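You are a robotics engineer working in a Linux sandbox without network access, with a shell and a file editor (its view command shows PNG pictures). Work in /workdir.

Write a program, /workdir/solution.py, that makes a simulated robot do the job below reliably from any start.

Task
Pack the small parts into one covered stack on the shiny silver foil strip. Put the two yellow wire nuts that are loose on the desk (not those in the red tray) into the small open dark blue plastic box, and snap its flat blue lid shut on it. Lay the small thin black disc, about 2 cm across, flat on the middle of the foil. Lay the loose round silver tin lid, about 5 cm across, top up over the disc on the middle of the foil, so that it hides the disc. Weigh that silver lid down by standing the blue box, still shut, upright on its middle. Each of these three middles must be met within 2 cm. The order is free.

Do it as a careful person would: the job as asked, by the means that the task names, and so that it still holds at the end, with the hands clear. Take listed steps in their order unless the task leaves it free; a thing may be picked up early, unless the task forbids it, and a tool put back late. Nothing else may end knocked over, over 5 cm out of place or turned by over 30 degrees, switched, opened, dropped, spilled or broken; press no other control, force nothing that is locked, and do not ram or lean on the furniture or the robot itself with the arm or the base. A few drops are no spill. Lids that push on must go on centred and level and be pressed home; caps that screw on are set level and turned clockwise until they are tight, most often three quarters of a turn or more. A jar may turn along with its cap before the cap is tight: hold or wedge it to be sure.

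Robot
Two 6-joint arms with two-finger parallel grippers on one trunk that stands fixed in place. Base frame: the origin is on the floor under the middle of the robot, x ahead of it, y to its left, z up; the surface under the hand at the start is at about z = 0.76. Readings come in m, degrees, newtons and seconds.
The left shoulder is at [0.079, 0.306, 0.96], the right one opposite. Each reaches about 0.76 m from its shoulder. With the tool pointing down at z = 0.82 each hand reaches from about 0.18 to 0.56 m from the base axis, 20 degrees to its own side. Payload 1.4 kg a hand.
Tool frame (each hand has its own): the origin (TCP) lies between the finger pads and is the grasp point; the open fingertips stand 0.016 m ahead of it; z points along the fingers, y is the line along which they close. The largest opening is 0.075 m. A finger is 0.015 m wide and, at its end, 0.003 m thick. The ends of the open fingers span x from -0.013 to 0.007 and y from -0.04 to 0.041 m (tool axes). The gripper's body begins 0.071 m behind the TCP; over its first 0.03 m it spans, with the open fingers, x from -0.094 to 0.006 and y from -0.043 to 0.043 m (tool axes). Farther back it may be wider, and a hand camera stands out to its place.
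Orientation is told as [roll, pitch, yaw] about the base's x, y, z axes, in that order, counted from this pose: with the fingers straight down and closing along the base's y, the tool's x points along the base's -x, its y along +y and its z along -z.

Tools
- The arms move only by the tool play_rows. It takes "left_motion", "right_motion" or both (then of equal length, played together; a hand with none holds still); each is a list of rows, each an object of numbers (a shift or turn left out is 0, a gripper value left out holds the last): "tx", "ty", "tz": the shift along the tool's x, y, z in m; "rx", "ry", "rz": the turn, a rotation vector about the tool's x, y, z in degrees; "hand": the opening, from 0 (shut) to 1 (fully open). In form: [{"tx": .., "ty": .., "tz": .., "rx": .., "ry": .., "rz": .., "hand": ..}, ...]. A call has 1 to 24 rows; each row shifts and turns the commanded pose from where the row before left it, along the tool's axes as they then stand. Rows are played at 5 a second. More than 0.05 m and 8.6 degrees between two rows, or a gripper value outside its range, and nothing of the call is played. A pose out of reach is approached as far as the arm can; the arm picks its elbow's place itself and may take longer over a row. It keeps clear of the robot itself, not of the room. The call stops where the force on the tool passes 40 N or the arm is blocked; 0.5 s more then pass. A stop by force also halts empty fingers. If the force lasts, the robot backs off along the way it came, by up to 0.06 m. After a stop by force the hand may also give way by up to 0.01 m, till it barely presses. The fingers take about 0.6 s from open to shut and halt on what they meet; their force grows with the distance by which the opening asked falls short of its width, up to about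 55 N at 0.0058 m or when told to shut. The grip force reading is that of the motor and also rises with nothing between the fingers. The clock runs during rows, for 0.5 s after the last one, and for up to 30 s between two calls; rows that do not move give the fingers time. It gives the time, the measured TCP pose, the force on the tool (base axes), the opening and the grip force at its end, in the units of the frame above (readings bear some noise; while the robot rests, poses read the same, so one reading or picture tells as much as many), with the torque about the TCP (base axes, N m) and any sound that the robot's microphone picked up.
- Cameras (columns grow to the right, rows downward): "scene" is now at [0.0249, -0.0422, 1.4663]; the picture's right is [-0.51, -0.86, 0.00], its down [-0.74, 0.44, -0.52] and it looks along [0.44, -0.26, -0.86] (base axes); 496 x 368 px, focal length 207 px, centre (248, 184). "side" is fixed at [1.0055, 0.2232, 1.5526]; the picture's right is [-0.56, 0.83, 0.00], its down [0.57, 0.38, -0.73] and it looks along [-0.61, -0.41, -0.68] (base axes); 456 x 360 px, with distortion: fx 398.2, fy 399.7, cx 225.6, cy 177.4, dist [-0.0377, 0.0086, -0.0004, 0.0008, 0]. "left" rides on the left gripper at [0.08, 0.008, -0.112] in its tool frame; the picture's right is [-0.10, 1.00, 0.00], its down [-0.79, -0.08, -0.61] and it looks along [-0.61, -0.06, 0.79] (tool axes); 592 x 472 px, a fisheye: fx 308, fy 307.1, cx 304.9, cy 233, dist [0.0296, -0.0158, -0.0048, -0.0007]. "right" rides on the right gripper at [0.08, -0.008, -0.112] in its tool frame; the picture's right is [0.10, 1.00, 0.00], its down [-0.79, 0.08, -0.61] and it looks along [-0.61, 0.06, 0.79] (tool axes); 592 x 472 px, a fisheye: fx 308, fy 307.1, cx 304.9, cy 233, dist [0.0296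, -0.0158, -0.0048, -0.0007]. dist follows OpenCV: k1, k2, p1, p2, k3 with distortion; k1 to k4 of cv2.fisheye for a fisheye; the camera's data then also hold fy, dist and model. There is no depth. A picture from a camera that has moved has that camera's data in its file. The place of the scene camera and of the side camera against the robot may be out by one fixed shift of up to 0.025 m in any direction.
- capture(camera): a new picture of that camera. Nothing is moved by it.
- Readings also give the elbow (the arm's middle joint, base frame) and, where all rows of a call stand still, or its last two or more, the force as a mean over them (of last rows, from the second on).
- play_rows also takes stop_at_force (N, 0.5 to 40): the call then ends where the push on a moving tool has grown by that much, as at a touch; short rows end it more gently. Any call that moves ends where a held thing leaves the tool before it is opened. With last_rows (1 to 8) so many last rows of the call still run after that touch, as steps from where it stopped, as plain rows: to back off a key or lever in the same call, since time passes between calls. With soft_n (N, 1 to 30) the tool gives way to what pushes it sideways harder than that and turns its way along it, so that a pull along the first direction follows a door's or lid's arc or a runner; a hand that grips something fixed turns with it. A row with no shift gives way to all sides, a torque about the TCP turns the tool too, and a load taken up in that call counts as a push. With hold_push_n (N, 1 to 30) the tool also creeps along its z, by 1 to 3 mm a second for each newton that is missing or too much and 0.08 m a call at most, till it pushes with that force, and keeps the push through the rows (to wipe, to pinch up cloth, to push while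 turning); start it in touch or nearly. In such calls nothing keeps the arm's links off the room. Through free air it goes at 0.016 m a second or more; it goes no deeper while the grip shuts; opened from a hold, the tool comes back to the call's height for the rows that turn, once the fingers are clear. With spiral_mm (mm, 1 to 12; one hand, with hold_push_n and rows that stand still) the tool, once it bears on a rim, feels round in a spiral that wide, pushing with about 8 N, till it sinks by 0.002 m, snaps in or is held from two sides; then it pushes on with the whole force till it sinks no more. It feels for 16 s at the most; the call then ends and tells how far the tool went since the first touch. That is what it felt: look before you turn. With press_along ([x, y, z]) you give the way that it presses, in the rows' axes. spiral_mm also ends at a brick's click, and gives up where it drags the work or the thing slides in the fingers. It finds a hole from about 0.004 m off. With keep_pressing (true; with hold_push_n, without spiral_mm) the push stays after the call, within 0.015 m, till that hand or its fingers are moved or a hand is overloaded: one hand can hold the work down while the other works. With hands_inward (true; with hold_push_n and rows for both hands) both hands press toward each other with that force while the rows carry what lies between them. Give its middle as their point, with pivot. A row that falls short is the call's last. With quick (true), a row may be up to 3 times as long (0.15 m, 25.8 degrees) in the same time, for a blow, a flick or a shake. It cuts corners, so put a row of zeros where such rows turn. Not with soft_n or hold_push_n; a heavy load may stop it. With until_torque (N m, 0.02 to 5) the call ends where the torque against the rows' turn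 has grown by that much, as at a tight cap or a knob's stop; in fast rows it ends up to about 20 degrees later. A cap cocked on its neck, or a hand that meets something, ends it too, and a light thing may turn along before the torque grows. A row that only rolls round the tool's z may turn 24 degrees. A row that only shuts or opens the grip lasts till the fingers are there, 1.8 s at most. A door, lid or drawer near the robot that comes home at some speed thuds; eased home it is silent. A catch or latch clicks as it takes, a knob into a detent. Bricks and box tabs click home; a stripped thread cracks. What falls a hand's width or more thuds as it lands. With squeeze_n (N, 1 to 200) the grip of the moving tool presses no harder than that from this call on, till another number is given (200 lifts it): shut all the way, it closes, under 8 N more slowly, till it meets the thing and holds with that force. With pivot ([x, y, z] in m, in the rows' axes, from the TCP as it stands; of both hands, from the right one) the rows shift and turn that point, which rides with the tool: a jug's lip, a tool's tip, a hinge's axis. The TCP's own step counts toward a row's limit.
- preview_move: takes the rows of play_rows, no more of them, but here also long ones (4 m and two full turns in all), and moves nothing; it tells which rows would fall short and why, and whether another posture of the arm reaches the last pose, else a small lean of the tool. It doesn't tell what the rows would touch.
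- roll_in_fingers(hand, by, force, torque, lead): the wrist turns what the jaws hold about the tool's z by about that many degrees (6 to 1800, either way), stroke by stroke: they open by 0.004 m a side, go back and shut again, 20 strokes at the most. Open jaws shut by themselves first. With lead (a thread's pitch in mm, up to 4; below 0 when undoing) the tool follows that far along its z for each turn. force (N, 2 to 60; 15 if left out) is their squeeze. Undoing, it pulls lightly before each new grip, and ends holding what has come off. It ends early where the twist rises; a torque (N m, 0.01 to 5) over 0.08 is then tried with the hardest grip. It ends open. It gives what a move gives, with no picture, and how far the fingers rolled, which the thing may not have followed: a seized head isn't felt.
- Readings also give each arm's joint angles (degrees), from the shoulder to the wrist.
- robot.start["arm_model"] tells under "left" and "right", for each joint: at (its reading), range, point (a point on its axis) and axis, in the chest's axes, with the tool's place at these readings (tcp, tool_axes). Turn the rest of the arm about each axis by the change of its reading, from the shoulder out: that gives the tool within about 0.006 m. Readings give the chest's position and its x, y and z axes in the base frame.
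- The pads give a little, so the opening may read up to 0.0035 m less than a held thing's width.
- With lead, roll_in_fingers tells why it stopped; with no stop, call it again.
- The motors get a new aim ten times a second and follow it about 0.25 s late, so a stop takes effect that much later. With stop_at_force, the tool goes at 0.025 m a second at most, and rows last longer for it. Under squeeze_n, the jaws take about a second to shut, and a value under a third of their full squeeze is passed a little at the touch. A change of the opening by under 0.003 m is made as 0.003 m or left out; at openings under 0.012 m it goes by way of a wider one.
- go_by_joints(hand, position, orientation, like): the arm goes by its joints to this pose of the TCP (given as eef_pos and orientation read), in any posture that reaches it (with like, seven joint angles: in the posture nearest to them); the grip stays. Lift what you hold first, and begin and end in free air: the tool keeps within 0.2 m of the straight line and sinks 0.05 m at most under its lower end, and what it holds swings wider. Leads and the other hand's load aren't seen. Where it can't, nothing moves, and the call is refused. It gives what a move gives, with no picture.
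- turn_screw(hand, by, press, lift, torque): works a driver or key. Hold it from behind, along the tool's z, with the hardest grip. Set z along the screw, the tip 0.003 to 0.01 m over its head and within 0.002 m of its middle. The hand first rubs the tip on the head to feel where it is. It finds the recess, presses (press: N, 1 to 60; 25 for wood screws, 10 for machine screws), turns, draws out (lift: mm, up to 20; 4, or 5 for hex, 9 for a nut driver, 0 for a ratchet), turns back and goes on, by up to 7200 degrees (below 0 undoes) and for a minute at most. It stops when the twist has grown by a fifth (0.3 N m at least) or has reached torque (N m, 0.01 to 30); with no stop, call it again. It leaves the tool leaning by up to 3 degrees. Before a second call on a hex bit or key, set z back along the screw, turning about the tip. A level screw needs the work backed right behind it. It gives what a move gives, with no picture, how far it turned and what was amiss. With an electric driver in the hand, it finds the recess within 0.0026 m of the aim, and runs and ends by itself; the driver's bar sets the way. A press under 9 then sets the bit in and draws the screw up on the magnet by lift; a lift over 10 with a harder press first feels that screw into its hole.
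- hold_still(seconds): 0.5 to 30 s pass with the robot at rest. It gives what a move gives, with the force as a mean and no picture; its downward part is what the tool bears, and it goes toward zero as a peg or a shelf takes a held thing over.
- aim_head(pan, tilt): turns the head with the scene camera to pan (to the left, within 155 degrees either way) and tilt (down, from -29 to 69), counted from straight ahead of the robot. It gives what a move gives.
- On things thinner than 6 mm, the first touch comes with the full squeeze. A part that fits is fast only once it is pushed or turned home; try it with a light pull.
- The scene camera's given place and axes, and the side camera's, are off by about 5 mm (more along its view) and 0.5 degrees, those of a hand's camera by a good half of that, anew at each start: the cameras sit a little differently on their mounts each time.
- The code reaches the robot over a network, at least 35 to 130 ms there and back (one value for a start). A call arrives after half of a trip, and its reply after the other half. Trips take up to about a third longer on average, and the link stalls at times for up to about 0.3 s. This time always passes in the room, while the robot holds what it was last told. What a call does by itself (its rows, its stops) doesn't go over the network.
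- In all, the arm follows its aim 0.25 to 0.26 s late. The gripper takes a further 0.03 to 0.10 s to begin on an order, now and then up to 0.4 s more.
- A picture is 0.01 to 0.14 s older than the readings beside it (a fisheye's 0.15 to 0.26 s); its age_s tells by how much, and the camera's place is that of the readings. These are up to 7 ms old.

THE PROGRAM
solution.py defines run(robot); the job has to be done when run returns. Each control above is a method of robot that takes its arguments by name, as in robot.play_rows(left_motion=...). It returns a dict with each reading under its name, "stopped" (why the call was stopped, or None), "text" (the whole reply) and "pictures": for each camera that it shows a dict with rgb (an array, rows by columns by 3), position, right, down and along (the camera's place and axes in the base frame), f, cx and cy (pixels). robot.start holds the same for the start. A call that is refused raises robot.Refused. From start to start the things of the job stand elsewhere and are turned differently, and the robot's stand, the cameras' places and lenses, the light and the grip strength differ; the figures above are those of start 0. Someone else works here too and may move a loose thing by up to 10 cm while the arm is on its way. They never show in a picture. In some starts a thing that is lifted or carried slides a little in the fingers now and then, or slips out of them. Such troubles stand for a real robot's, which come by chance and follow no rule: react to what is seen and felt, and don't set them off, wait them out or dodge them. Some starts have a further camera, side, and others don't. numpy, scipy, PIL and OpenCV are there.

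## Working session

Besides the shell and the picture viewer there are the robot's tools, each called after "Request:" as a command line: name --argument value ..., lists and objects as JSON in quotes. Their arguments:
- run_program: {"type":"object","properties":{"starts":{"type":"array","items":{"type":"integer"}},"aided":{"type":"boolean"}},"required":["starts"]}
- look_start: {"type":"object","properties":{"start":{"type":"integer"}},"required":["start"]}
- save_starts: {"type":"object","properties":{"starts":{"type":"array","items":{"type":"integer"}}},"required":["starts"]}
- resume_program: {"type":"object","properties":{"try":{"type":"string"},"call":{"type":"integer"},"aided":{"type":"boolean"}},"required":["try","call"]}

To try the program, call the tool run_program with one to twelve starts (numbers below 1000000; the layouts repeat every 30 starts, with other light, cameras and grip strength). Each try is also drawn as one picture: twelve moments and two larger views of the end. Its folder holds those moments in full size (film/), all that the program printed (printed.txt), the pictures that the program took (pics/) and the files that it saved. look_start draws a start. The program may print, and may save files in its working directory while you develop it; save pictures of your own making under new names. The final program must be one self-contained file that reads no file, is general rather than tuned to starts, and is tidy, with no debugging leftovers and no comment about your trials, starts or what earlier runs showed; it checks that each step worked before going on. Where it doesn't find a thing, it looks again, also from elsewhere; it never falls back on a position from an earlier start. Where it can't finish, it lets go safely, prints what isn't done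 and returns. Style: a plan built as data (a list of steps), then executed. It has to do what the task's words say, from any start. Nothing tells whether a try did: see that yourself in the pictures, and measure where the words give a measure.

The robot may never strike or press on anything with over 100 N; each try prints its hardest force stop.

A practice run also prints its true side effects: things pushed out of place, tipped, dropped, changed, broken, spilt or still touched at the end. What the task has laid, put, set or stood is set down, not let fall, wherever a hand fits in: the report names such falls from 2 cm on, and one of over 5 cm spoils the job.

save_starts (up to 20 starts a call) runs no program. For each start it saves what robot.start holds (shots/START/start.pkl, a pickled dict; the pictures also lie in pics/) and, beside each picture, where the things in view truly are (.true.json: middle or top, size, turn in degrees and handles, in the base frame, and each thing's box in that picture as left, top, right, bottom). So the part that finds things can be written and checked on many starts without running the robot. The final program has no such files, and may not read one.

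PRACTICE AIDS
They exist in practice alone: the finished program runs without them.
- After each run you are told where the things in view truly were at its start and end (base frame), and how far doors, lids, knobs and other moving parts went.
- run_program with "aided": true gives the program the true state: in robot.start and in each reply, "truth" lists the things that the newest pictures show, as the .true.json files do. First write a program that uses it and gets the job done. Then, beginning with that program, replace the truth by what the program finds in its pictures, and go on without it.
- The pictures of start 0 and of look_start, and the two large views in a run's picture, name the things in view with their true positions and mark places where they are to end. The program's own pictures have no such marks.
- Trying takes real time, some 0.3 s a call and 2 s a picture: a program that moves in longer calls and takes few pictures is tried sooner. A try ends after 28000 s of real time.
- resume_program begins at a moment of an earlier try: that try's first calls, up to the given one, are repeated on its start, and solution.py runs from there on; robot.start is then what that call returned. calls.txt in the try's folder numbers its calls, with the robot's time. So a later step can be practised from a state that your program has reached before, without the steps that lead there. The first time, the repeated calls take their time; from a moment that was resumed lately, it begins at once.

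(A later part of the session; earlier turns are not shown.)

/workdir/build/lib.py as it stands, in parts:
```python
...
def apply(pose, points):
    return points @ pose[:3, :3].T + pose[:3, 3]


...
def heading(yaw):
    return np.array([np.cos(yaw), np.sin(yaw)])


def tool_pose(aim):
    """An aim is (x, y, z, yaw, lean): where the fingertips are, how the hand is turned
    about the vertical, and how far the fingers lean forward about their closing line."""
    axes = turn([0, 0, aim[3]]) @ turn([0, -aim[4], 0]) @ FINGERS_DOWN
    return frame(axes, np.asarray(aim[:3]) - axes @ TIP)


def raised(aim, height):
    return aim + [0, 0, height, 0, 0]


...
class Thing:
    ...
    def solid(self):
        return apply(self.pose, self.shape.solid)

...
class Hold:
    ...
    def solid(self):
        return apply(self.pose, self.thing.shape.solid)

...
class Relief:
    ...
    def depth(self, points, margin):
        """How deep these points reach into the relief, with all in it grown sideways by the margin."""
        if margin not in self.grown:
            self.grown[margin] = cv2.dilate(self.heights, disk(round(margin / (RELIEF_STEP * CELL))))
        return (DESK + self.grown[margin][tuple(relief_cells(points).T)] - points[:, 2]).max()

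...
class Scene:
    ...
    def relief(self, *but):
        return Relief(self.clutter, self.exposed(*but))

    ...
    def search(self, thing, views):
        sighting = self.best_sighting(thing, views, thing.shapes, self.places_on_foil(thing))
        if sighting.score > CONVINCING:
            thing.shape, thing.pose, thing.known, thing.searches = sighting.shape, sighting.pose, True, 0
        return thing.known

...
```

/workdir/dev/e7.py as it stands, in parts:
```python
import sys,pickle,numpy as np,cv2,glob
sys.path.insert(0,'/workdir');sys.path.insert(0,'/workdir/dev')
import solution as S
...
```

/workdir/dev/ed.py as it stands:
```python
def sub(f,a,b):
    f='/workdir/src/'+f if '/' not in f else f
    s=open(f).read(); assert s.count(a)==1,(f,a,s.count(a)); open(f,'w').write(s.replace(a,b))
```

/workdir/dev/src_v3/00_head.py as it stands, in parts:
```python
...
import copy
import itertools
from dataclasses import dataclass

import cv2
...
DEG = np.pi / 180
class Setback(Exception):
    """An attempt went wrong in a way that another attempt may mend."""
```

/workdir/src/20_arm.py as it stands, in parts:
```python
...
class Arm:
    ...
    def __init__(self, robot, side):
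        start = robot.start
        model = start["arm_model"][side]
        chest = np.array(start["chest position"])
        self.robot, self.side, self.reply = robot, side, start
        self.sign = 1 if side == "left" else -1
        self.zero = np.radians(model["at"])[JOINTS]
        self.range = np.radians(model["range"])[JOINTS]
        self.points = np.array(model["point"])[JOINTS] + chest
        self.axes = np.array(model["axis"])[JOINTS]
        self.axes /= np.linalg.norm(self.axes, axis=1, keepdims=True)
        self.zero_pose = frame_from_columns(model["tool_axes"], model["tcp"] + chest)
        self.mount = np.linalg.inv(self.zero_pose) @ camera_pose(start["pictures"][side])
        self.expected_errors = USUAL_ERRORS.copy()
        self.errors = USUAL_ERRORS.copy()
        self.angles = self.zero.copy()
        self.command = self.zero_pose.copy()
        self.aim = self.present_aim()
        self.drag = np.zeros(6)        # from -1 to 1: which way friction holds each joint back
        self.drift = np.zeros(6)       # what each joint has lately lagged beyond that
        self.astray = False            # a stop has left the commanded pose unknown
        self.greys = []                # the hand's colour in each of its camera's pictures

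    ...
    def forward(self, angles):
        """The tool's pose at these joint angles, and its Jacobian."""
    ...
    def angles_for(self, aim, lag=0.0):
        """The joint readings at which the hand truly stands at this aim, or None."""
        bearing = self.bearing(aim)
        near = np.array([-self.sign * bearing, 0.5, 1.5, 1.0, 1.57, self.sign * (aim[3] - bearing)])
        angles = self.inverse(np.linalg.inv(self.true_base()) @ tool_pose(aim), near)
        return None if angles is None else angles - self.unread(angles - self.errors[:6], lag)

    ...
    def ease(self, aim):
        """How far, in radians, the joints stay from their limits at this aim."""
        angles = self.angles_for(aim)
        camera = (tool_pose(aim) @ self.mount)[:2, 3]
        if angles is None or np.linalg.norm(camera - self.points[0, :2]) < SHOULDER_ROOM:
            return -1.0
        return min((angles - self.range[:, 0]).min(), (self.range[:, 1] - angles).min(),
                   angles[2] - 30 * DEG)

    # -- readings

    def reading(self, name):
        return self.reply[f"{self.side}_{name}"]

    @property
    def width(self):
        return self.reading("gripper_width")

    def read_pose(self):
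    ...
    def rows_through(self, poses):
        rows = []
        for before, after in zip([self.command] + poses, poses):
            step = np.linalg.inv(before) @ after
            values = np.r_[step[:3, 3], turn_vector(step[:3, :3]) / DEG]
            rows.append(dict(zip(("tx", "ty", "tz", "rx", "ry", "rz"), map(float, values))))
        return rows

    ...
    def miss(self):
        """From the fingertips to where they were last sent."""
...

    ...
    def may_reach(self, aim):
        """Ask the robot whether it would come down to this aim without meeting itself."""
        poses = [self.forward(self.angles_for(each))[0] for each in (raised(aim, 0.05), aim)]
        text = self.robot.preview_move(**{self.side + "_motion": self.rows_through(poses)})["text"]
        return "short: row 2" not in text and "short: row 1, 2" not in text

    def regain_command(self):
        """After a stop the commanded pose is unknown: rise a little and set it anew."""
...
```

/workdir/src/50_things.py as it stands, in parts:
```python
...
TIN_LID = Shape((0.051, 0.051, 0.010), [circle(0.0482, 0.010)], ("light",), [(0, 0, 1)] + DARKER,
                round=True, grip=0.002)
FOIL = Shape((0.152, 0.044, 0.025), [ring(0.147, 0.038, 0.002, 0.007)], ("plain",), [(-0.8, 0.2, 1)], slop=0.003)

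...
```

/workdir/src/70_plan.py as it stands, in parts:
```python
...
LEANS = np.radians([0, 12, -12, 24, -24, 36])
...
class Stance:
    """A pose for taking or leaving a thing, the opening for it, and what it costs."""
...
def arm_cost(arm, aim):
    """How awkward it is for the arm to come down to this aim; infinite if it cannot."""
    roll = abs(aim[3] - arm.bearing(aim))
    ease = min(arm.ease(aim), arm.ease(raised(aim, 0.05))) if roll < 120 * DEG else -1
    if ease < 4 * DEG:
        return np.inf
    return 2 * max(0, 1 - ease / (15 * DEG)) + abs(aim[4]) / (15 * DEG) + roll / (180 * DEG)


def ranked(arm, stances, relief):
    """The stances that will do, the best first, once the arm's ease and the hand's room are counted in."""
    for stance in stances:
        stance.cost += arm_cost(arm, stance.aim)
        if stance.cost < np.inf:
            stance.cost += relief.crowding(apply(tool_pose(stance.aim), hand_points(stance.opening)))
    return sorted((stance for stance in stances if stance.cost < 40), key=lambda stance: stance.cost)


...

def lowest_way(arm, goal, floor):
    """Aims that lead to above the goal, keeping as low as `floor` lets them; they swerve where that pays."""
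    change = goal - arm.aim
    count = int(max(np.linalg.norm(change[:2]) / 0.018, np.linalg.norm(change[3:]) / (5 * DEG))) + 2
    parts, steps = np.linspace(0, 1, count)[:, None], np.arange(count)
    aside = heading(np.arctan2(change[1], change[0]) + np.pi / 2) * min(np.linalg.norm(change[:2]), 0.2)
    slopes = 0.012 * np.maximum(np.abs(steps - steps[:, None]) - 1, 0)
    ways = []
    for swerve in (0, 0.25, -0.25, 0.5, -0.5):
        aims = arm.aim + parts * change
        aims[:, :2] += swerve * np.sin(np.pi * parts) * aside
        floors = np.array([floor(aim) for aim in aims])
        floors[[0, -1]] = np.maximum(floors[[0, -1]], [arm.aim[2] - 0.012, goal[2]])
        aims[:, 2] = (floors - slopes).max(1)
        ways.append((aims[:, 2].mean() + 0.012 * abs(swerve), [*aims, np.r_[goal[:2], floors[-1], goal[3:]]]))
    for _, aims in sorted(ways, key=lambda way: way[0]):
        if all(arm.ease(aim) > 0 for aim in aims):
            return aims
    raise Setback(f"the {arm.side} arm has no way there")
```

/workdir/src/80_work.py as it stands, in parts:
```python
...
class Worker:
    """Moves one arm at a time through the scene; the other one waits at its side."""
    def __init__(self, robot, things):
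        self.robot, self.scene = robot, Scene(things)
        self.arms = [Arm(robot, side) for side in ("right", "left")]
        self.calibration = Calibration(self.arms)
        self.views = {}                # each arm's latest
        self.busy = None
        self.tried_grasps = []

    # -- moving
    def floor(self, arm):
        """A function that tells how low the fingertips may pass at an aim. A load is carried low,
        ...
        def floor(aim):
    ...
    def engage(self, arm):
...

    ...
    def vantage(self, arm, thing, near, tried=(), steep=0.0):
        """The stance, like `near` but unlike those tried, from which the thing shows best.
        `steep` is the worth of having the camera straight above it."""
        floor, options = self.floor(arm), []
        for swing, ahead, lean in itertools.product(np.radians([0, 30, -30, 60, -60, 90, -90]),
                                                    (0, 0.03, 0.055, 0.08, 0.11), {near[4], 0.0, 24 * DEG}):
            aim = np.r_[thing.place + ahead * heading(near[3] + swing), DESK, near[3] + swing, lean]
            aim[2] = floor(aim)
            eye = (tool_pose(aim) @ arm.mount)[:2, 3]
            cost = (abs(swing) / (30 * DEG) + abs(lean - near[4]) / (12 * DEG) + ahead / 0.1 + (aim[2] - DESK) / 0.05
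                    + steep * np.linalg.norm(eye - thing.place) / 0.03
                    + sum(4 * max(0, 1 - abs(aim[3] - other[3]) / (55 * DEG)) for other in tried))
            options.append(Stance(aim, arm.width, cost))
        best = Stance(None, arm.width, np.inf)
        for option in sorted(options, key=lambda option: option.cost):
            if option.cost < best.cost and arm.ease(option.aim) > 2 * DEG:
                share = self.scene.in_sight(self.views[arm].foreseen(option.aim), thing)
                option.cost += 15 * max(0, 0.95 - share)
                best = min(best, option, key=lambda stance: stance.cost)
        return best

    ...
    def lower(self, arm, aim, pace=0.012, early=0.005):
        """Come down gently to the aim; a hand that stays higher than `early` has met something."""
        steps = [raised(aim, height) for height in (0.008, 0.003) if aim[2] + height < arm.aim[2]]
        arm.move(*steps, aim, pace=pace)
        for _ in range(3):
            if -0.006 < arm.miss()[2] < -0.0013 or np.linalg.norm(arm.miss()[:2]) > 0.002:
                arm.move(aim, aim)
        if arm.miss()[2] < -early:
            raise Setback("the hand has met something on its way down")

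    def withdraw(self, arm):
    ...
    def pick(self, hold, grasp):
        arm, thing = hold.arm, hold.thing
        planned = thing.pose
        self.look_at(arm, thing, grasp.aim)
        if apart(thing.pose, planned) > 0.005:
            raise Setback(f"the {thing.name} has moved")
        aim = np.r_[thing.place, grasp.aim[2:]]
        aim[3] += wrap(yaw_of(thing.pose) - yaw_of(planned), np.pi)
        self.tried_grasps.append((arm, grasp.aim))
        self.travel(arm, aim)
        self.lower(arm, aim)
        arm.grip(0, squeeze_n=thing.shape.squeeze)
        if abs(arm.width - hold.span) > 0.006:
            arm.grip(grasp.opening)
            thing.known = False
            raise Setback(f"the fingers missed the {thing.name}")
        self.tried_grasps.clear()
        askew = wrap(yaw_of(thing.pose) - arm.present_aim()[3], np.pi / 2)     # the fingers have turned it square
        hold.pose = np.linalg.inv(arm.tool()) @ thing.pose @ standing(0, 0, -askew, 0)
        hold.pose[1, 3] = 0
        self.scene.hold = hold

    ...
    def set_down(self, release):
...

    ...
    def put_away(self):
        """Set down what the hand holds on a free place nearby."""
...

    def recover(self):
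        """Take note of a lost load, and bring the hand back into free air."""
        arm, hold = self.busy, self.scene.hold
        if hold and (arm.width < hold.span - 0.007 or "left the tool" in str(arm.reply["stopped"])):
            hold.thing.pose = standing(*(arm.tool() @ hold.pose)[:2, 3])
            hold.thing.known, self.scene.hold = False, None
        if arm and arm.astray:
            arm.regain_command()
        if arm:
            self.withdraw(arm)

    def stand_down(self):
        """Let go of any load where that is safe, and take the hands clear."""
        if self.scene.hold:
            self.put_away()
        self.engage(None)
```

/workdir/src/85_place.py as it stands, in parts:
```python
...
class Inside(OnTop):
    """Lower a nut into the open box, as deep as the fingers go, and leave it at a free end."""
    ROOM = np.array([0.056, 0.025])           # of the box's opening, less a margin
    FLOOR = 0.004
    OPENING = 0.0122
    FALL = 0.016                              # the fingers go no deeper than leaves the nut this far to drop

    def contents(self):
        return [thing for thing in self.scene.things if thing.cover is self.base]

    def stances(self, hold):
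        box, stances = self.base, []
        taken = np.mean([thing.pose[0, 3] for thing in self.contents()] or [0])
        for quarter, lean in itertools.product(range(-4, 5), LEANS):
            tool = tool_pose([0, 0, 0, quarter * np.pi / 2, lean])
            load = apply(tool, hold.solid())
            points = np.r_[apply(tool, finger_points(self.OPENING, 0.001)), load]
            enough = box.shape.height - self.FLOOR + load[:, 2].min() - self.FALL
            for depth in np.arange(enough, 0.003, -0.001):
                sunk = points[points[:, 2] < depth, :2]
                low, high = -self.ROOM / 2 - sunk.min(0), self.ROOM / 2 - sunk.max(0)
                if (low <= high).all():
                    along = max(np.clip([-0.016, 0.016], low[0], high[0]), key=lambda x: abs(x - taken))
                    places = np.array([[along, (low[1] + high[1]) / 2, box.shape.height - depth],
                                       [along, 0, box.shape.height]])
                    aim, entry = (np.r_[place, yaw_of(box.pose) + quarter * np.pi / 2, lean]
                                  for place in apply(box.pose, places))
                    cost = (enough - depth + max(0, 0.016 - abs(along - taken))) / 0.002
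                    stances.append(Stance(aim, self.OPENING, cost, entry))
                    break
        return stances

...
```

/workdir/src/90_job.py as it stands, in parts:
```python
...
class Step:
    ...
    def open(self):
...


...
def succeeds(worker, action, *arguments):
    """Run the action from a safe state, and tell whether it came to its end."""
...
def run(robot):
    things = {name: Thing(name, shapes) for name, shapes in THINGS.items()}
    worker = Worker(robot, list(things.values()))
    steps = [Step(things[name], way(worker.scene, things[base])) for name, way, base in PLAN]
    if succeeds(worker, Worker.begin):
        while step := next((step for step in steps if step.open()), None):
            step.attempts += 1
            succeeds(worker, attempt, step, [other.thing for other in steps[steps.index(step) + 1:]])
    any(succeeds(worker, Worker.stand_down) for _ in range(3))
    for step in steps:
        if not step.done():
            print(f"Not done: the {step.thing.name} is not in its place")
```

```bash
cd /workdir && cp -r src src_v4 && cat > /tmp/e1.py <<'E'
import sys; sys.path.insert(0,'/workdir/dev')
from ed import sub
sub('00_head.py','import itertools\n','import itertools\nimport re\n')
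sub('20_arm.py','''        self.greys = []                # the hand's colour''','''        self.shunned = []              # aims that have been tried before and did not serve
        self.greys = []                # the hand's colour''')
sub('20_arm.py','''        poses = [self.forward(self.angles_for(each))[0] for each in (raised(aim, 0.05), aim)]
        text = self.robot.preview_move(**{self.side + "_motion": self.rows_through(poses)})["text"]
        return "short: row 2" not in text and "short: row 1, 2" not in text
''','''        poses = [self.forward(self.angles_for(raised(aim, height)))[0] for height in (0.05, 0.03, 0.02, 0.01, 0)]
        text = self.robot.preview_move(**{self.side + "_motion": self.rows_through(poses)})["text"]
        return not re.search(r"fall short: row (1, )?[2-5]", text)
''')
sub('20_arm.py','''    # -- readings
''','''    def reluctance(self, aim):
        """A cost that grows each time an aim like this one has failed."""
        return 1.5 * sum(np.linalg.norm((aim - other)[:2]) < 0.01 and np.abs(aim - other)[3:].max() < 20 * DEG
                         for other in self.shunned)

    # -- readings
''')
sub('70_plan.py','''    return 2 * max(0, 1 - ease / (15 * DEG)) + abs(aim[4]) / (15 * DEG) + roll / (180 * DEG)
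''','''    return 2 * max(0, 1 - ease / (15 * DEG)) + abs(aim[4]) / (15 * DEG) + roll / (180 * DEG) + arm.reluctance(aim)
''')
s=open('/workdir/src/70_plan.py').read()
i=s.index('def lowest_way')
s=s[:i]+'''def lowest_way(arm, goal, floor):
    """Aims that lead to above the goal, keeping as low as `floor` lets them. They swerve where
    that pays, and lean the hand where the arm could not follow otherwise."""
    change = goal - arm.aim
    count = int(max(np.linalg.norm(change[:2]) / 0.018, np.linalg.norm(change[3:]) / (5 * DEG))) + 2
    parts, steps = np.linspace(0, 1, count)[:, None], np.arange(count)
    aside = heading(np.arctan2(change[1], change[0]) + np.pi / 2) * min(np.linalg.norm(change[:2]), 0.2)
    slopes = 0.012 * np.maximum(np.abs(steps - steps[:, None]) - 1, 0)
    end = np.r_[goal[:2], max(floor(goal), goal[2]), goal[3:]]
    for lean in LEANS:
        ways = []
        for swerve in (0, 0.25, -0.25, 0.5, -0.5):
            aims = arm.aim + parts * change + [0, 0, 0, 0, lean]
            aims[:, :2] += swerve * np.sin(np.pi * parts) * aside
            floors = np.array([floor(aim) for aim in aims])
            floors[[0, -1]] = np.maximum(floors[[0, -1]], [arm.aim[2] - 0.012, goal[2]])
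            aims[:, 2] = (floors - slopes).max(1)
            ways.append((aims[:, 2].mean() + 0.012 * abs(swerve), [*aims, end]))
        for _, aims in sorted(ways, key=lambda way: way[0]):
            if all(arm.ease(aim) > 0 for aim in aims):
                return aims
    arm.shunned.append(goal)
    raise Setback(f"the {arm.side} arm has no way there")

'''
open('/workdir/src/70_plan.py','w').write(s)
sub('80_work.py','''        self.tried_grasps = []
''','')
sub('80_work.py','''                for stance in stances:
                    stance.cost += sum(3 for other, aim in self.tried_grasps if other is arm
                                       and np.abs(aim - stance.aim).max() < 20 * DEG
                                       and np.linalg.norm((aim - stance.aim)[:2]) < 0.01)
''','')
sub('80_work.py','''        self.tried_grasps.append((arm, grasp.aim))
''','''        arm.shunned.append(aim)        # should the thing come to lie here again, another grasp is better
''')
sub('80_work.py','''        self.tried_grasps.clear()
''','')
sub('80_work.py','''                    + steep * np.linalg.norm(eye - thing.place) / 0.03
''','''                    + steep * np.linalg.norm(eye - thing.place) / 0.03 + arm.reluctance(aim)
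''')
sub('80_work.py','''                option.cost += 15 * max(0, 0.95 - share)
''','''                option.cost += 15 * max(0, 0.95 - share) + 3 * (arm.ease(raised(option.aim, 0.05)) < 0)
''')
sub('80_work.py','''        if arm and arm.astray:
            arm.regain_command()
''','''        if arm and arm.astray:
            arm.shunned.append(arm.aim)
            arm.regain_command()
''')
sub('80_work.py','''        if arm.miss()[2] < -early:
''','''        if arm.miss()[2] < -early:
            arm.shunned.append(aim)
''')
sub('80_work.py','''    def stand_down(self):
        """Let go of any load where that is safe, and take the hands clear."""
        if self.scene.hold:
            self.put_away()
        self.engage(None)
''','''    def put_straight_down(self):
        """Lower what the hand holds onto whatever lies below it."""
        hold, aim = self.scene.hold, self.scene.hold.arm.aim
        gap = -self.scene.relief().depth(apply(tool_pose(aim), hold.solid()), 0.002)
        self.set_down(Stance(raised(aim, -gap), hold.span + 0.008))

    def stand_down(self, unload):
        """Let go of any load in this way, and take the hands clear."""
        if self.scene.hold:
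            unload(self)
        self.engage(None)
''')
sub('90_job.py','''    any(succeeds(worker, Worker.stand_down) for _ in range(3))
''','''    for unload in (Worker.put_away, Worker.put_away, Worker.put_straight_down, Worker.put_straight_down):
        if succeeds(worker, Worker.stand_down, unload):
            break
''')
sub('85_place.py','''    ROOM = np.array([0.056, 0.025])           # of the box's opening, less a margin
''','''    ROOM = np.array([[0.056, 0.025],          # of the box's opening, less a margin that is wider
                     [0.056, 0.020]])         # where the fingers' wedge stands across it and could jam
''')
sub('85_place.py','''                low, high = -self.ROOM / 2 - sunk.min(0), self.ROOM / 2 - sunk.max(0)
''','''                low, high = -room / 2 - sunk.min(0), room / 2 - sunk.max(0)
''')
sub('85_place.py','''            tool = tool_pose([0, 0, 0, quarter * np.pi / 2, lean])
''','''            tool, room = tool_pose([0, 0, 0, quarter * np.pi / 2, lean]), self.ROOM[quarter % 2]
''')
sub('50_things.py','''                round=True, grip=0.002)
FOIL''','''                round=True, grip=0.001, squeeze=20)
FOIL''')
E
python3 /tmp/e1.py && ./mk.sh dev/tail.py && grep -h "grip 0 -> 0.04[89]\|grip 0 -> 0.05" -B1 runs/02*/notes.txt runs/019*/notes.txt | grep lowered
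```

```text
1812 solution.py
 200 lowered err [-1.0 0.5 -0.4] [0.18 -0.03] F [0.5, 1.7, 0.0]
 335 lowered err [0.3 0.2 1.1] [-0.01 0.14] F [-0.2, -0.2, 0.9]
 192 lowered err [-0.4 0.6 1.3] [0.11 0.02] F [0.0, 1.0, 1.7]
 187 lowered err [0.0 -0.7 -0.2] [-0.11 -0.08] F [-2.2, -2.7, 0.4]
 236 lowered err [-0.2 0.9 -1.1] [-0.06 -0.11] F [0.1, -0.9, 1.1]
 262 lowered err [1.0 1.6 -0.1] [0.14 0.21] F [0.1, -0.9, 1.8]
 285 lowered err [-0.3 0.8 0.5] [0.09 0.19] F [0.2, 0.2, 2.7]
 312 lowered err [0.0 0.9 -1.2] [-0.00 -0.26] F [-1.2, 1.5, 1.1]
 182 lowered err [0.5 -0.7 -0.0] [-0.16 0.03] F [0.7, -0.2, 1.1]
 207 lowered err [-0.9 -0.7 -1.2] [-0.14 -0.48] F [-3.4, -2.2, 1.2]
 191 lowered err [0.6 -0.4 0.6] [0.18 0.06] F [-0.4, 0.7, 2.0]
 181 lowered err [-1.2 -0.7 -0.3] [-0.04 -0.40] F [-2.0, -1.3, 1.3]
 193 lowered err [-0.2 -0.9 -0.2] [-0.01 -0.31] F [-1.5, -4.1, 0.1]
 185 lowered err [0.4 -0.2 0.9] [-0.07 -0.03] F [-0.1, -1.5, 0.5]
 183 lowered err [-0.3 0.3 0.5] [-0.00 -0.01] F [-1.3, -1.4, 1.9]
```

Request:
run_program --starts '[12,13,14,15,16,17,18,19,20,21]' --aided true

```text
start 12: the program ran to its end; ended at 345 s after 229 calls; force stops 0; side effects: none; picture: runs/021_start12/film.png
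truly, at the start (base frame, m): yellow wire nut middle [0.263, 0.214, 0.769], turned -121.0 degrees; blue pill box middle [0.379, -0.081, 0.781], turned -90.0 degrees; yellow wire nut middle [0.328, 0.127, 0.769], turned -25.0 degrees; lens cap middle [0.214, 0.143, 0.763], turned 71.0 degrees; antistatic bag middle [0.234, -0.14, 0.767], its own corners [[0.213, -0.066, 0.761], [0.217, -0.214, 0.76], [0.254, -0.212, 0.771], [0.25, -0.067, 0.774]], 100% lying open; wide screw tin lid middle [0.22, -0.01, 0.765], turned -90.0 degrees; blue pill box lid middle [0.32, -0.18, 0.763], turned -90.0 degrees; black patch cable middle [0.433, 0.291, 0.763]; loyalty card middle [0.474, 0.064, 0.76], turned -101.0 degrees; desk display middle [0.516, 0.245, 0.81], turned -34.0 degrees; plastic vial middle [0.513, 0.158, 0.764], turned -86.0 degrees; patch cable plug middle [0.561, 0.171, 0.763], turned 86.0 degrees; white dimmer knob middle [0.542, -0.024, 0.814], turned to -0.0 degrees (shut 0.0, open 300.0); narrow screw tin lid middle [0.25, 0.45, 0.793], turned -90.0 degrees; screw bag middle [0.495, -0.111, 0.765], its own corners [[0.448, -0.125, 0.765], [0.509, -0.158, 0.764], [0.54, -0.099, 0.765], [0.481, -0.067, 0.766]], 100% lying open; white dimmer middle [0.542, -0.024, 0.793], turned -82.0 degrees
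truly, at the end (base frame, m): yellow wire nut middle [0.249, -0.119, 0.779], turned 81.0 degrees; blue pill box middle [0.236, -0.131, 0.791], turned -135.0 degrees; yellow wire nut middle [0.234, -0.132, 0.779], turned -31.0 degrees; lens cap middle [0.235, -0.134, 0.764], turned 117.0 degrees; antistatic bag middle [0.235, -0.14, 0.762], its own corners [[0.211, -0.067, 0.766], [0.215, -0.213, 0.765], [0.254, -0.212, 0.766], [0.251, -0.066, 0.765]], 100% lying open; wide screw tin lid middle [0.234, -0.132, 0.765], turned -90.0 degrees; narrow screw tin lid middle [0.25, 0.45, 0.793], turned -90.0 degrees; narrow screw tin middle [0.25, 0.45, 0.777], turned -90.0 degrees; wide screw tin middle [0.345, 0.477, 0.779], turned 118.0 degrees; black patch cable middle [0.433, 0.291, 0.763]; extension cord middle [0.47, -0.403, 0.764]; patch cable plug middle [0.441, 0.525, 0.763], turned 165.0 degrees; blue pill box lid middle [0.236, -0.131, 0.815], turned -135.0 degrees; desk display middle [0.516, 0.245, 0.81], turned -34.0 degrees; extension cord middle [0.51, -0.266, 0.766]; extension cord socket middle [0.542, -0.494, 0.772], turned 20.0 degrees
truly, parts that move: white dimmer knob turns from 0 (shut) to 300 (open) degrees: -0 at the start, -0 to -0 on the way, -0 at the end; clamp strap slides from 2 (shut) to 0 (open) mm: 0.1 at the start, 0.1 to 0.1 on the way, 0.1 at the end; second plate screw turns from 1080 (shut) to 0 (open) degrees: 1080 at the start, 1080 to 1080 on the way, 1080 at the end; near clamp screw turns from 720 (shut) to 0 (open) degrees: 0 at the start, 0 to 0 on the way, 0 at the end; first plate screw turns from 1080 (shut) to 0 (open) degrees: 1080 at the start, 1080 to 1080 on the way, 1080 at the end

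start 13: the program ran to its end; ended at 347 s after 228 calls; force stops 0; side effects: none; picture: runs/021_start13/film.png
truly, at the start (base frame, m): yellow wire nut middle [0.421, 0.11, 0.769], turned 53.0 degrees; blue pill box middle [0.317, -0.071, 0.781], turned -135.0 degrees; yellow wire nut middle [0.334, 0.004, 0.769], turned 61.0 degrees; lens cap middle [0.431, -0.003, 0.763], turned 141.0 degrees; antistatic bag middle [0.208, -0.123, 0.767], its own corners [[0.245, -0.056, 0.761], [0.144, -0.163, 0.76], [0.171, -0.188, 0.771], [0.271, -0.083, 0.774]], 100% lying open; wide screw tin lid middle [0.29, -0.021, 0.765], turned -135.0 degrees; screw bag middle [0.413, -0.287, 0.765], its own corners [[0.37, -0.264, 0.765], [0.389, -0.33, 0.764], [0.453, -0.31, 0.765], [0.434, -0.246, 0.766]], 100% lying open; mounting screw middle [0.413, -0.29, 0.763], turned -32.0 degrees; mounting screw middle [0.417, -0.28, 0.763], turned -39.0 degrees; blue pill box lid middle [0.24, -0.212, 0.763], turned -135.0 degrees; white dimmer knob middle [0.508, -0.259, 0.814], turned to -0.0 degrees (shut 0.0, open 300.0); clamp strap middle [0.467, -0.313, 0.785], slid to 0.0001 (shut 0.002, open 0.0); long screwdriver middle [0.428, -0.385, 0.771], turned 22.0 degrees; white dimmer middle [0.508, -0.259, 0.793], turned -127.0 degrees; extension cord middle [0.314, -0.408, 0.766]; white metal box middle [0.503, -0.265, 0.78], turned -127.0 degrees
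truly, at the end (base frame, m): yellow wire nut middle [0.223, -0.111, 0.783], turned -68.0 degrees; blue pill box middle [0.21, -0.118, 0.791], turned -152.0 degrees; yellow wire nut middle [0.198, -0.125, 0.783], turned 45.0 degrees; lens cap middle [0.213, -0.127, 0.764], turned 34.0 degrees; antistatic bag middle [0.209, -0.12, 0.762], its own corners [[0.242, -0.05, 0.766], [0.145, -0.16, 0.765], [0.174, -0.186, 0.767], [0.271, -0.077, 0.766]], 100% lying open; wide screw tin lid middle [0.209, -0.12, 0.765], turned 142.0 degrees; extension cord middle [0.314, -0.408, 0.766]; extension cord middle [0.189, -0.476, 0.764]; long screwdriver middle [0.428, -0.385, 0.771], turned 22.0 degrees; wire stripper middle [0.421, -0.422, 0.765], turned 23.0 degrees; wire stripper handle middle [0.408, -0.449, 0.765], turned to 0.0 degrees (shut 0.0, open 18.0); spinner wheel middle [0.408, -0.501, 0.767], turned to -0.0 degrees (shut 0.0, open 360.0); fidget spinner middle [0.408, -0.501, 0.767], turned -31.0 degrees; mounting screw middle [0.41, -0.299, 0.762], turned -27.0 degrees; extension cord socket middle [0.176, -0.591, 0.772], turned -25.0 degrees; blue wire spool middle [0.407, -0.551, 0.78], turned -135.0 degrees
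truly, parts that move: white dimmer knob turns from 0 (shut) to 300 (open) degrees: -0 at the start, -0 to -0 on the way, -0 at the end; clamp strap slides from 2 (shut) to 0 (open) mm: 0.1 at the start, 0.1 to 0.1 on the way, 0.1 at the end; wire stripper handle turns from 0 (shut) to 18 (open) degrees: 0 at the start, 0 to 0 on the way, 0 at the end; spinner wheel turns from 0 (shut) to 360 (open) degrees: -0 at the start, -0 to -0 on the way, -0 at the end; second plate screw turns from 1080 (shut) to 0 (open) degrees: 1080 at the start, 1080 to 1080 on the way, 1080 at the end; first plate screw turns from 1080 (shut) to 0 (open) degrees: 1080 at the start, 1080 to 1080 on the way, 1080 at the end; near clamp screw turns from 720 (shut) to 0 (open) degrees: 0 at the start, 0 to 0 on the way, 0 at the end; far clamp screw turns from 720 (shut) to 0 (open) degrees: 0 at the start, 0 to 0 on the way, 0 at the end

start 14: the program ran to its end; ended at 338 s after 224 calls; force stops 0; side effects: none; picture: runs/021_start14/film.png
truly, at the start (base frame, m): yellow wire nut middle [0.292, 0.096, 0.769], turned 84.0 degrees; blue pill box middle [0.373, -0.045, 0.781], turned -90.0 degrees; yellow wire nut middle [0.312, 0.011, 0.769], turned -53.0 degrees; lens cap middle [0.369, 0.09, 0.763], turned 2.0 degrees; antistatic bag middle [0.234, -0.14, 0.767], its own corners [[0.213, -0.066, 0.761], [0.217, -0.214, 0.76], [0.254, -0.212, 0.771], [0.25, -0.067, 0.774]], 100% lying open; wide screw tin lid middle [0.22, -0.01, 0.765], turned -90.0 degrees; blue pill box lid middle [0.32, -0.18, 0.763], turned -90.0 degrees; screw bag middle [0.495, -0.111, 0.765], its own corners [[0.448, -0.125, 0.765], [0.509, -0.158, 0.764], [0.54, -0.099,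 0.765], [0.481, -0.067, 0.766]], 100% lying open; loyalty card middle [0.474, 0.064, 0.76], turned -101.0 degrees; white dimmer knob middle [0.542, -0.024, 0.814], turned to -0.0 degrees (shut 0.0, open 300.0); black patch cable middle [0.433, 0.291, 0.763]; white dimmer middle [0.542, -0.024, 0.793], turned -82.0 degrees; plastic vial middle [0.513, 0.159, 0.764], turned -86.0 degrees; desk display middle [0.516, 0.245, 0.81], turned -34.0 degrees; white metal box middle [0.543, -0.032, 0.78], turned -82.0 degrees; wide screw tin middle [0.229, 0.377, 0.779], turned 154.0 degrees
truly, at the end (base frame, m): yellow wire nut middle [0.243, -0.126, 0.783], turned -7.0 degrees; blue pill box middle [0.233, -0.135, 0.791], turned -136.0 degrees; yellow wire nut middle [0.222, -0.147, 0.783], turned -55.0 degrees; lens cap middle [0.233, -0.135, 0.764], turned 92.0 degrees; antistatic bag middle [0.237, -0.138, 0.762], its own corners [[0.214, -0.065, 0.766], [0.217, -0.212, 0.762], [0.256, -0.211, 0.766], [0.253, -0.064, 0.765]], 100% lying open; wide screw tin lid middle [0.233, -0.136, 0.765], turned -90.0 degrees; narrow screw tin lid middle [0.25, 0.45, 0.793], turned -90.0 degrees; wide screw tin middle [0.229, 0.377, 0.779], turned 154.0 degrees; narrow screw tin middle [0.25, 0.45, 0.777], turned -90.0 degrees; black patch cable middle [0.433, 0.291, 0.763]; extension cord middle [0.47, -0.403, 0.764]; patch cable plug middle [0.441, 0.525, 0.763], turned 165.0 degrees; blue pill box lid middle [0.233, -0.135, 0.815], turned -135.0 degrees; desk display middle [0.516, 0.245, 0.81], turned -34.0 degrees; extension cord middle [0.51, -0.266, 0.766]; extension cord socket middle [0.542, -0.493, 0.772], turned 20.0 degrees
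truly, parts that move: white dimmer knob turns from 0 (shut) to 300 (open) degrees: -0 at the start, -0 to -0 on the way, -0 at the end; clamp strap slides from 2 (shut) to 0 (open) mm: 0.1 at the start, 0.1 to 0.1 on the way, 0.1 at the end; second plate screw turns from 1080 (shut) to 0 (open) degrees: 1080 at the start, 1080 to 1080 on the way, 1080 at the end; near clamp screw turns from 720 (shut) to 0 (open) degrees: 0 at the start, 0 to 0 on the way, 0 at the end; first plate screw turns from 1080 (shut) to 0 (open) degrees: 1080 at the start, 1080 to 1080 on the way, 1080 at the end

start 15: the program ran to its end; ended at 337 s after 223 calls; force stops 0; side effects: none; picture: runs/021_start15/film.png
truly, at the start (base frame, m): yellow wire nut middle [0.357, 0.208, 0.769], turned -39.0 degrees; blue pill box middle [0.381, 0.034, 0.781], turned -90.0 degrees; yellow wire nut middle [0.286, 0.103, 0.769], turned 17.0 degrees; lens cap middle [0.233, 0.244, 0.763], turned 23.0 degrees; antistatic bag middle [0.234, -0.04, 0.767], its own corners [[0.213, 0.034, 0.761], [0.217, -0.114, 0.76], [0.254, -0.112, 0.771], [0.25, 0.033, 0.774]], 100% lying open; wide screw tin lid middle [0.22, 0.09, 0.765], turned -90.0 degrees; blue pill box lid middle [0.32, -0.08, 0.763], turned -90.0 degrees; black patch cable middle [0.433, 0.391, 0.763]; loyalty card middle [0.474, 0.164, 0.76], turned -101.0 degrees; screw bag middle [0.495, -0.011, 0.765], its own corners [[0.448, -0.025, 0.765], [0.509, -0.058, 0.764], [0.54, 0.001, 0.765], [0.481, 0.033, 0.766]], 100% lying open; desk display middle [0.516, 0.345, 0.81], turned -34.0 degrees; plastic vial middle [0.513, 0.258, 0.764], turned -86.0 degrees; white dimmer knob middle [0.542, 0.076, 0.814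], turned to -0.0 degrees (shut 0.0, open 300.0); narrow screw tin lid middle [0.25, 0.55, 0.793], turned -90.0 degrees; extension cord middle [0.51, -0.166, 0.766]; clamp strap middle [0.552, 0.009, 0.785], slid to 0.0001 (shut 0.002, open 0.0)
truly, at the end (base frame, m): yellow wire nut middle [0.226, -0.028, 0.783], turned -83.0 degrees; blue pill box middle [0.234, -0.043, 0.791], turned -59.0 degrees; yellow wire nut middle [0.242, -0.054, 0.783], turned 77.0 degrees; lens cap middle [0.232, -0.042, 0.764], turned -23.0 degrees; antistatic bag middle [0.232, -0.043, 0.762], its own corners [[0.21, 0.03, 0.765], [0.212, -0.117, 0.765], [0.251, -0.116, 0.767], [0.249, 0.03, 0.765]], 100% lying open; wide screw tin lid middle [0.233, -0.041, 0.765], turned -135.0 degrees; narrow screw tin lid middle [0.25, 0.55, 0.793], turned -90.0 degrees; narrow screw tin middle [0.25, 0.55, 0.777], turned -90.0 degrees; black patch cable middle [0.433, 0.391, 0.763]; wide screw tin middle [0.14, 0.563, 0.779], turned 96.0 degrees; extension cord middle [0.47, -0.303, 0.764]; desk display middle [0.516, 0.345, 0.81], turned -34.0 degrees; string light bundle middle [0.496, -0.562, 0.782], turned -78.0 degrees; extension cord socket middle [0.542, -0.394, 0.772], turned 20.0 degrees; patch cable plug middle [0.442, 0.625, 0.763], turned 165.0 degrees; plastic vial middle [0.513, 0.258, 0.764], turned -86.0 degrees
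truly, parts that move: white dimmer knob turns from 0 (shut) to 300 (open) degrees: -0 at the start, -0 to -0 on the way, -0 at the end; clamp strap slides from 2 (shut) to 0 (open) mm: 0.1 at the start, 0.1 to 0.1 on the way, 0.1 at the end; near clamp screw turns from 720 (shut) to 0 (open) degrees: 0 at the start, 0 to 0 on the way, 0 at the end; first plate screw turns from 1080 (shut) to 0 (open) degrees: 1080 at the start, 1080 to 1080 on the way, 1080 at the end; second plate screw turns from 1080 (shut) to 0 (open) degrees: 1080 at the start, 1080 to 1080 on the way, 1080 at the end; far clamp screw turns from 720 (shut) to 0 (open) degrees: 0 at the start, 0 to 0 on the way, 0 at the end

start 16: the simulator could not run this start; take another

start 17: the program ran to its end; ended at 325 s after 226 calls; force stops 0; side effects: none; picture: runs/021_start17/film.png
truly, at the start (base frame, m): yellow wire nut middle [0.409, -0.131, 0.769], turned 133.0 degrees; blue pill box middle [0.32, -0.101, 0.781], turned -135.0 degrees; yellow wire nut middle [0.433, -0.088, 0.769], turned 37.0 degrees; lens cap middle [0.328, 0.033, 0.763], turned -25.0 degrees; antistatic bag middle [0.208, -0.123, 0.767], its own corners [[0.245, -0.056, 0.761], [0.144, -0.163, 0.76], [0.171, -0.188, 0.771], [0.271, -0.083, 0.774]], 100% lying open; wide screw tin lid middle [0.29, -0.021, 0.765], turned -135.0 degrees; blue pill box lid middle [0.24, -0.212, 0.763], turned -135.0 degrees; screw bag middle [0.413, -0.287, 0.765], its own corners [[0.37, -0.264, 0.765], [0.389, -0.33, 0.764], [0.453, -0.31, 0.765], [0.434, -0.246, 0.766]], 100% lying open; mounting screw middle [0.41, -0.299, 0.762], turned -27.0 degrees; extension cord middle [0.314, -0.408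, 0.766]; clamp strap middle [0.467, -0.313, 0.785], slid to 0.0001 (shut 0.002, open 0.0); white dimmer knob middle [0.508, -0.259, 0.814], turned to -0.0 degrees (shut 0.0, open 300.0); long screwdriver middle [0.428, -0.385, 0.771], turned 22.0 degrees; white dimmer middle [0.508, -0.259, 0.793], turned -127.0 degrees; white metal box middle [0.503, -0.265, 0.78], turned -127.0 degrees; wire stripper middle [0.421, -0.422, 0.765], turned 23.0 degrees
truly, at the end (base frame, m): yellow wire nut middle [0.196, -0.134, 0.779], turned -60.0 degrees; blue pill box middle [0.209, -0.123, 0.791], turned -151.0 degrees; yellow wire nut middle [0.214, -0.115, 0.783], turned -25.0 degrees; lens cap middle [0.209, -0.122, 0.764], turned -39.0 degrees; antistatic bag middle [0.21, -0.123, 0.762], its own corners [[0.245, -0.055, 0.767], [0.145, -0.162, 0.764], [0.173, -0.189, 0.766], [0.273, -0.083, 0.767]], 100% lying open; wide screw tin lid middle [0.209, -0.125, 0.765], turned 165.0 degrees; extension cord middle [0.314, -0.408, 0.766]; long screwdriver middle [0.428, -0.385, 0.771], turned 22.0 degrees; extension cord middle [0.189, -0.476, 0.764]; wire stripper middle [0.421, -0.422, 0.765], turned 23.0 degrees; wire stripper handle middle [0.408, -0.449, 0.765], turned to 0.0 degrees (shut 0.0, open 18.0); spinner wheel middle [0.408, -0.501, 0.767], turned to -0.0 degrees (shut 0.0, open 360.0); fidget spinner middle [0.408, -0.501, 0.767], turned -31.0 degrees; screw bag middle [0.413, -0.287, 0.765], its own corners [[0.37, -0.264, 0.765], [0.389, -0.33, 0.764], [0.453, -0.31, 0.765], [0.434, -0.246, 0.766]], 100% lying open; blue wire spool middle [0.407, -0.551, 0.78], turned -135.0 degrees; cord label card middle [0.361, -0.564, 0.76], its own corners [[0.361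, -0.515, 0.76], [0.312, -0.558, 0.76], [0.36, -0.614, 0.76], [0.41, -0.57, 0.76]], 100% lying open
truly, parts that move: clamp strap slides from 2 (shut) to 0 (open) mm: 0.1 at the start, 0.1 to 0.1 on the way, 0.1 at the end; white dimmer knob turns from 0 (shut) to 300 (open) degrees: -0 at the start, -0 to -0 on the way, -0 at the end; wire stripper handle turns from 0 (shut) to 18 (open) degrees: 0 at the start, 0 to 0 on the way, 0 at the end; spinner wheel turns from 0 (shut) to 360 (open) degrees: -0 at the start, -0 to -0 on the way, -0 at the end; second plate screw turns from 1080 (shut) to 0 (open) degrees: 1080 at the start, 1080 to 1080 on the way, 1080 at the end; first plate screw turns from 1080 (shut) to 0 (open) degrees: 1080 at the start, 1080 to 1080 on the way, 1080 at the end; near clamp screw turns from 720 (shut) to 0 (open) degrees: 0 at the start, 0 to 0 on the way, 0 at the end; far clamp screw turns from 720 (shut) to 0 (open) degrees: 0 at the start, 0 to 0 on the way, 0 at the end
Setback: the first wire nut has moved

start 18: the simulator could not run this start; take another

start 19: the program ran to its end; ended at 351 s after 233 calls; force stops 0; side effects: none; picture: runs/021_start19/film.png
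truly, at the start (base frame, m): yellow wire nut middle [0.375, 0.302, 0.769], turned -41.0 degrees; blue pill box middle [0.334, -0.023, 0.781], turned -90.0 degrees; yellow wire nut middle [0.297, 0.032, 0.769], turned -160.0 degrees; lens cap middle [0.276, 0.183, 0.763], turned -13.0 degrees; antistatic bag middle [0.234, -0.09, 0.767], its own corners [[0.213, -0.016, 0.761], [0.217, -0.164, 0.76], [0.254, -0.162, 0.771], [0.25, -0.017, 0.774]], 100% lying open; wide screw tin lid middle [0.22, 0.04, 0.765], turned -90.0 degrees; blue pill box lid middle [0.32, -0.13, 0.763], turned -90.0 degrees; wide screw tin middle [0.249, 0.352, 0.779], turned 121.0 degrees; black patch cable middle [0.433, 0.341, 0.763]; desk display middle [0.516, 0.295, 0.81], turned -34.0 degrees; screw bag middle [0.495, -0.061, 0.765], its own corners [[0.448, -0.075, 0.765], [0.509, -0.108, 0.764], [0.54, -0.049, 0.765], [0.481, -0.017, 0.766]], 100% lying open; plastic vial middle [0.513, 0.208, 0.764], turned -86.0 degrees; loyalty card middle [0.474, 0.114, 0.76], turned -101.0 degrees; white dimmer knob middle [0.542, 0.026, 0.814], turned to -0.0 degrees (shut 0.0, open 300.0); white dimmer middle [0.542, 0.026, 0.793], turned -82.0 degrees; narrow screw tin lid middle [0.25, 0.5, 0.793], turned -90.0 degrees
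truly, at the end (base frame, m): yellow wire nut middle [0.225, -0.067, 0.783], turned -102.0 degrees; blue pill box middle [0.237, -0.088, 0.791], turned -60.0 degrees; yellow wire nut middle [0.236, -0.073, 0.783], turned -158.0 degrees; lens cap middle [0.235, -0.089, 0.764], turned -63.0 degrees; antistatic bag middle [0.236, -0.09, 0.762], its own corners [[0.214, -0.016, 0.766], [0.216, -0.163, 0.764], [0.255, -0.163, 0.767], [0.253, -0.016, 0.765]], 100% lying open; wide screw tin lid middle [0.236, -0.088, 0.765], turned -135.0 degrees; narrow screw tin lid middle [0.25, 0.5, 0.793], turned -90.0 degrees; wide screw tin middle [0.249, 0.352, 0.779], turned 121.0 degrees; narrow screw tin middle [0.25, 0.5, 0.777], turned -90.0 degrees; black patch cable middle [0.433, 0.341, 0.763]; extension cord middle [0.47, -0.353, 0.764]; patch cable plug middle [0.441, 0.575, 0.763], turned 165.0 degrees; desk display middle [0.516, 0.295, 0.81], turned -34.0 degrees; extension cord socket middle [0.542, -0.444, 0.772], turned 20.0 degrees; blue pill box lid middle [0.237, -0.088, 0.815], turned -59.0 degrees; string light bundle middle [0.496, -0.612, 0.782], turned -78.0 degrees
truly, parts that move: white dimmer knob turns from 0 (shut) to 300 (open) degrees: -0 at the start, -0 to -0 on the way, -0 at the end; clamp strap slides from 2 (shut) to 0 (open) mm: 0.1 at the start, 0.1 to 0.1 on the way, 0.1 at the end; first plate screw turns from 1080 (shut) to 0 (open) degrees: 1080 at the start, 1080 to 1080 on the way, 1080 at the end; near clamp screw turns from 720 (shut) to 0 (open) degrees: 0 at the start, 0 to 0 on the way, 0 at the end; second plate screw turns from 1080 (shut) to 0 (open) degrees: 1080 at the start, 1080 to 1080 on the way, 1080 at the end
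Setback: the black disc has moved

start 20: the simulator could not run this start; take another

start 21: the program ran to its end; ended at 319 s after 224 calls; force stops 0; side effects: none; picture: runs/021_start21/film.png
truly, at the start (base frame, m): yellow wire nut middle [0.342, 0.475, 0.769], turned -106.0 degrees; blue pill box middle [0.362, 0.133, 0.781], turned -90.0 degrees; yellow wire nut middle [0.341, 0.374, 0.769], turned -170.0 degrees; lens cap middle [0.301, 0.229, 0.763], turned 170.0 degrees; antistatic bag middle [0.234, 0.06, 0.767], its own corners [[0.213, 0.134, 0.761], [0.217, -0.014, 0.76], [0.254, -0.012, 0.771], [0.25, 0.133, 0.774]], 100% lying open; wide screw tin lid middle [0.22, 0.19, 0.765], turned -90.0 degrees; blue pill box lid middle [0.32, 0.02, 0.763], turned -90.0 degrees; screw bag middle [0.495, 0.089, 0.765], its own corners [[0.448, 0.075, 0.765], [0.509, 0.042, 0.764], [0.54, 0.101, 0.765], [0.481, 0.133, 0.766]], 100% lying open; extension cord middle [0.51, -0.066, 0.766]; wide screw tin middle [0.143, 0.538, 0.779], turned -92.0 degrees; loyalty card middle [0.474, 0.264, 0.76], turned -101.0 degrees; white dimmer knob middle [0.542, 0.176, 0.814], turned to -0.0 degrees (shut 0.0, open 300.0); long screwdriver middle [0.574, 0.03, 0.771], turned 67.0 degrees; black patch cable middle [0.433, 0.491, 0.763]; white dimmer middle [0.542, 0.176, 0.793], turned -82.0 degrees; plastic vial middle [0.513, 0.358, 0.764], turned -86.0 degrees
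truly, at the end (base frame, m): yellow wire nut middle [0.228, 0.075, 0.783], turned 164.0 degrees; blue pill box middle [0.236, 0.06, 0.791], turned -60.0 degrees; yellow wire nut middle [0.243, 0.048, 0.783], turned 115.0 degrees; lens cap middle [0.234, 0.061, 0.764], turned 127.0 degrees; antistatic bag middle [0.235, 0.061, 0.762], its own corners [[0.213, 0.134, 0.767], [0.214, -0.012, 0.764], [0.253, -0.012, 0.766], [0.252, 0.134, 0.767]], 100% lying open; wide screw tin lid middle [0.234, 0.06, 0.765], turned -136.0 degrees; wide screw tin middle [0.143, 0.538, 0.779], turned -92.0 degrees; black patch cable middle [0.433, 0.491, 0.763]; narrow screw tin lid middle [0.25, 0.65, 0.793], turned -90.0 degrees; string light bundle middle [0.496, -0.462, 0.782], turned -78.0 degrees; desk display middle [0.516, 0.445, 0.81], turned -34.0 degrees; narrow screw tin middle [0.25, 0.65, 0.777], turned -90.0 degrees; plastic vial middle [0.513, 0.358, 0.764], turned -86.0 degrees; loyalty card middle [0.474, 0.264, 0.76], turned -101.0 degrees; short screwdriver middle [0.44, -0.668, 0.769], turned -82.0 degrees; extension cord middle [0.47, -0.203, 0.764]
truly, parts that move: white dimmer knob turns from 0 (shut) to 300 (open) degrees: -0 at the start, -0 to -0 on the way, -0 at the end; clamp strap slides from 2 (shut) to 0 (open) mm: 0.1 at the start, 0.1 to 0.1 on the way, 0.1 at the end; wire stripper handle turns from 0 (shut) to 18 (open) degrees: 0 at the start, 0 to 0 on the way, 0 at the end; spinner wheel turns from 0 (shut) to 360 (open) degrees: -0 at the start, -0 to -0 on the way, -0 at the end; near clamp screw turns from 720 (shut) to 0 (open) degrees: 0 at the start, 0 to 0 on the way, 0 at the end; far clamp screw turns from 720 (shut) to 0 (open)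 degrees: 0 at the start, 0 to 0 on the way, 0 at the end; first plate screw turns from 1080 (shut) to 0 (open) degrees: 1080 at the start, 1080 to 1080 on the way, 1080 at the end; second plate screw turns from 1080 (shut) to 0 (open) degrees: 1080 at the start, 1080 to 1080 on the way, 1080 at the end
```

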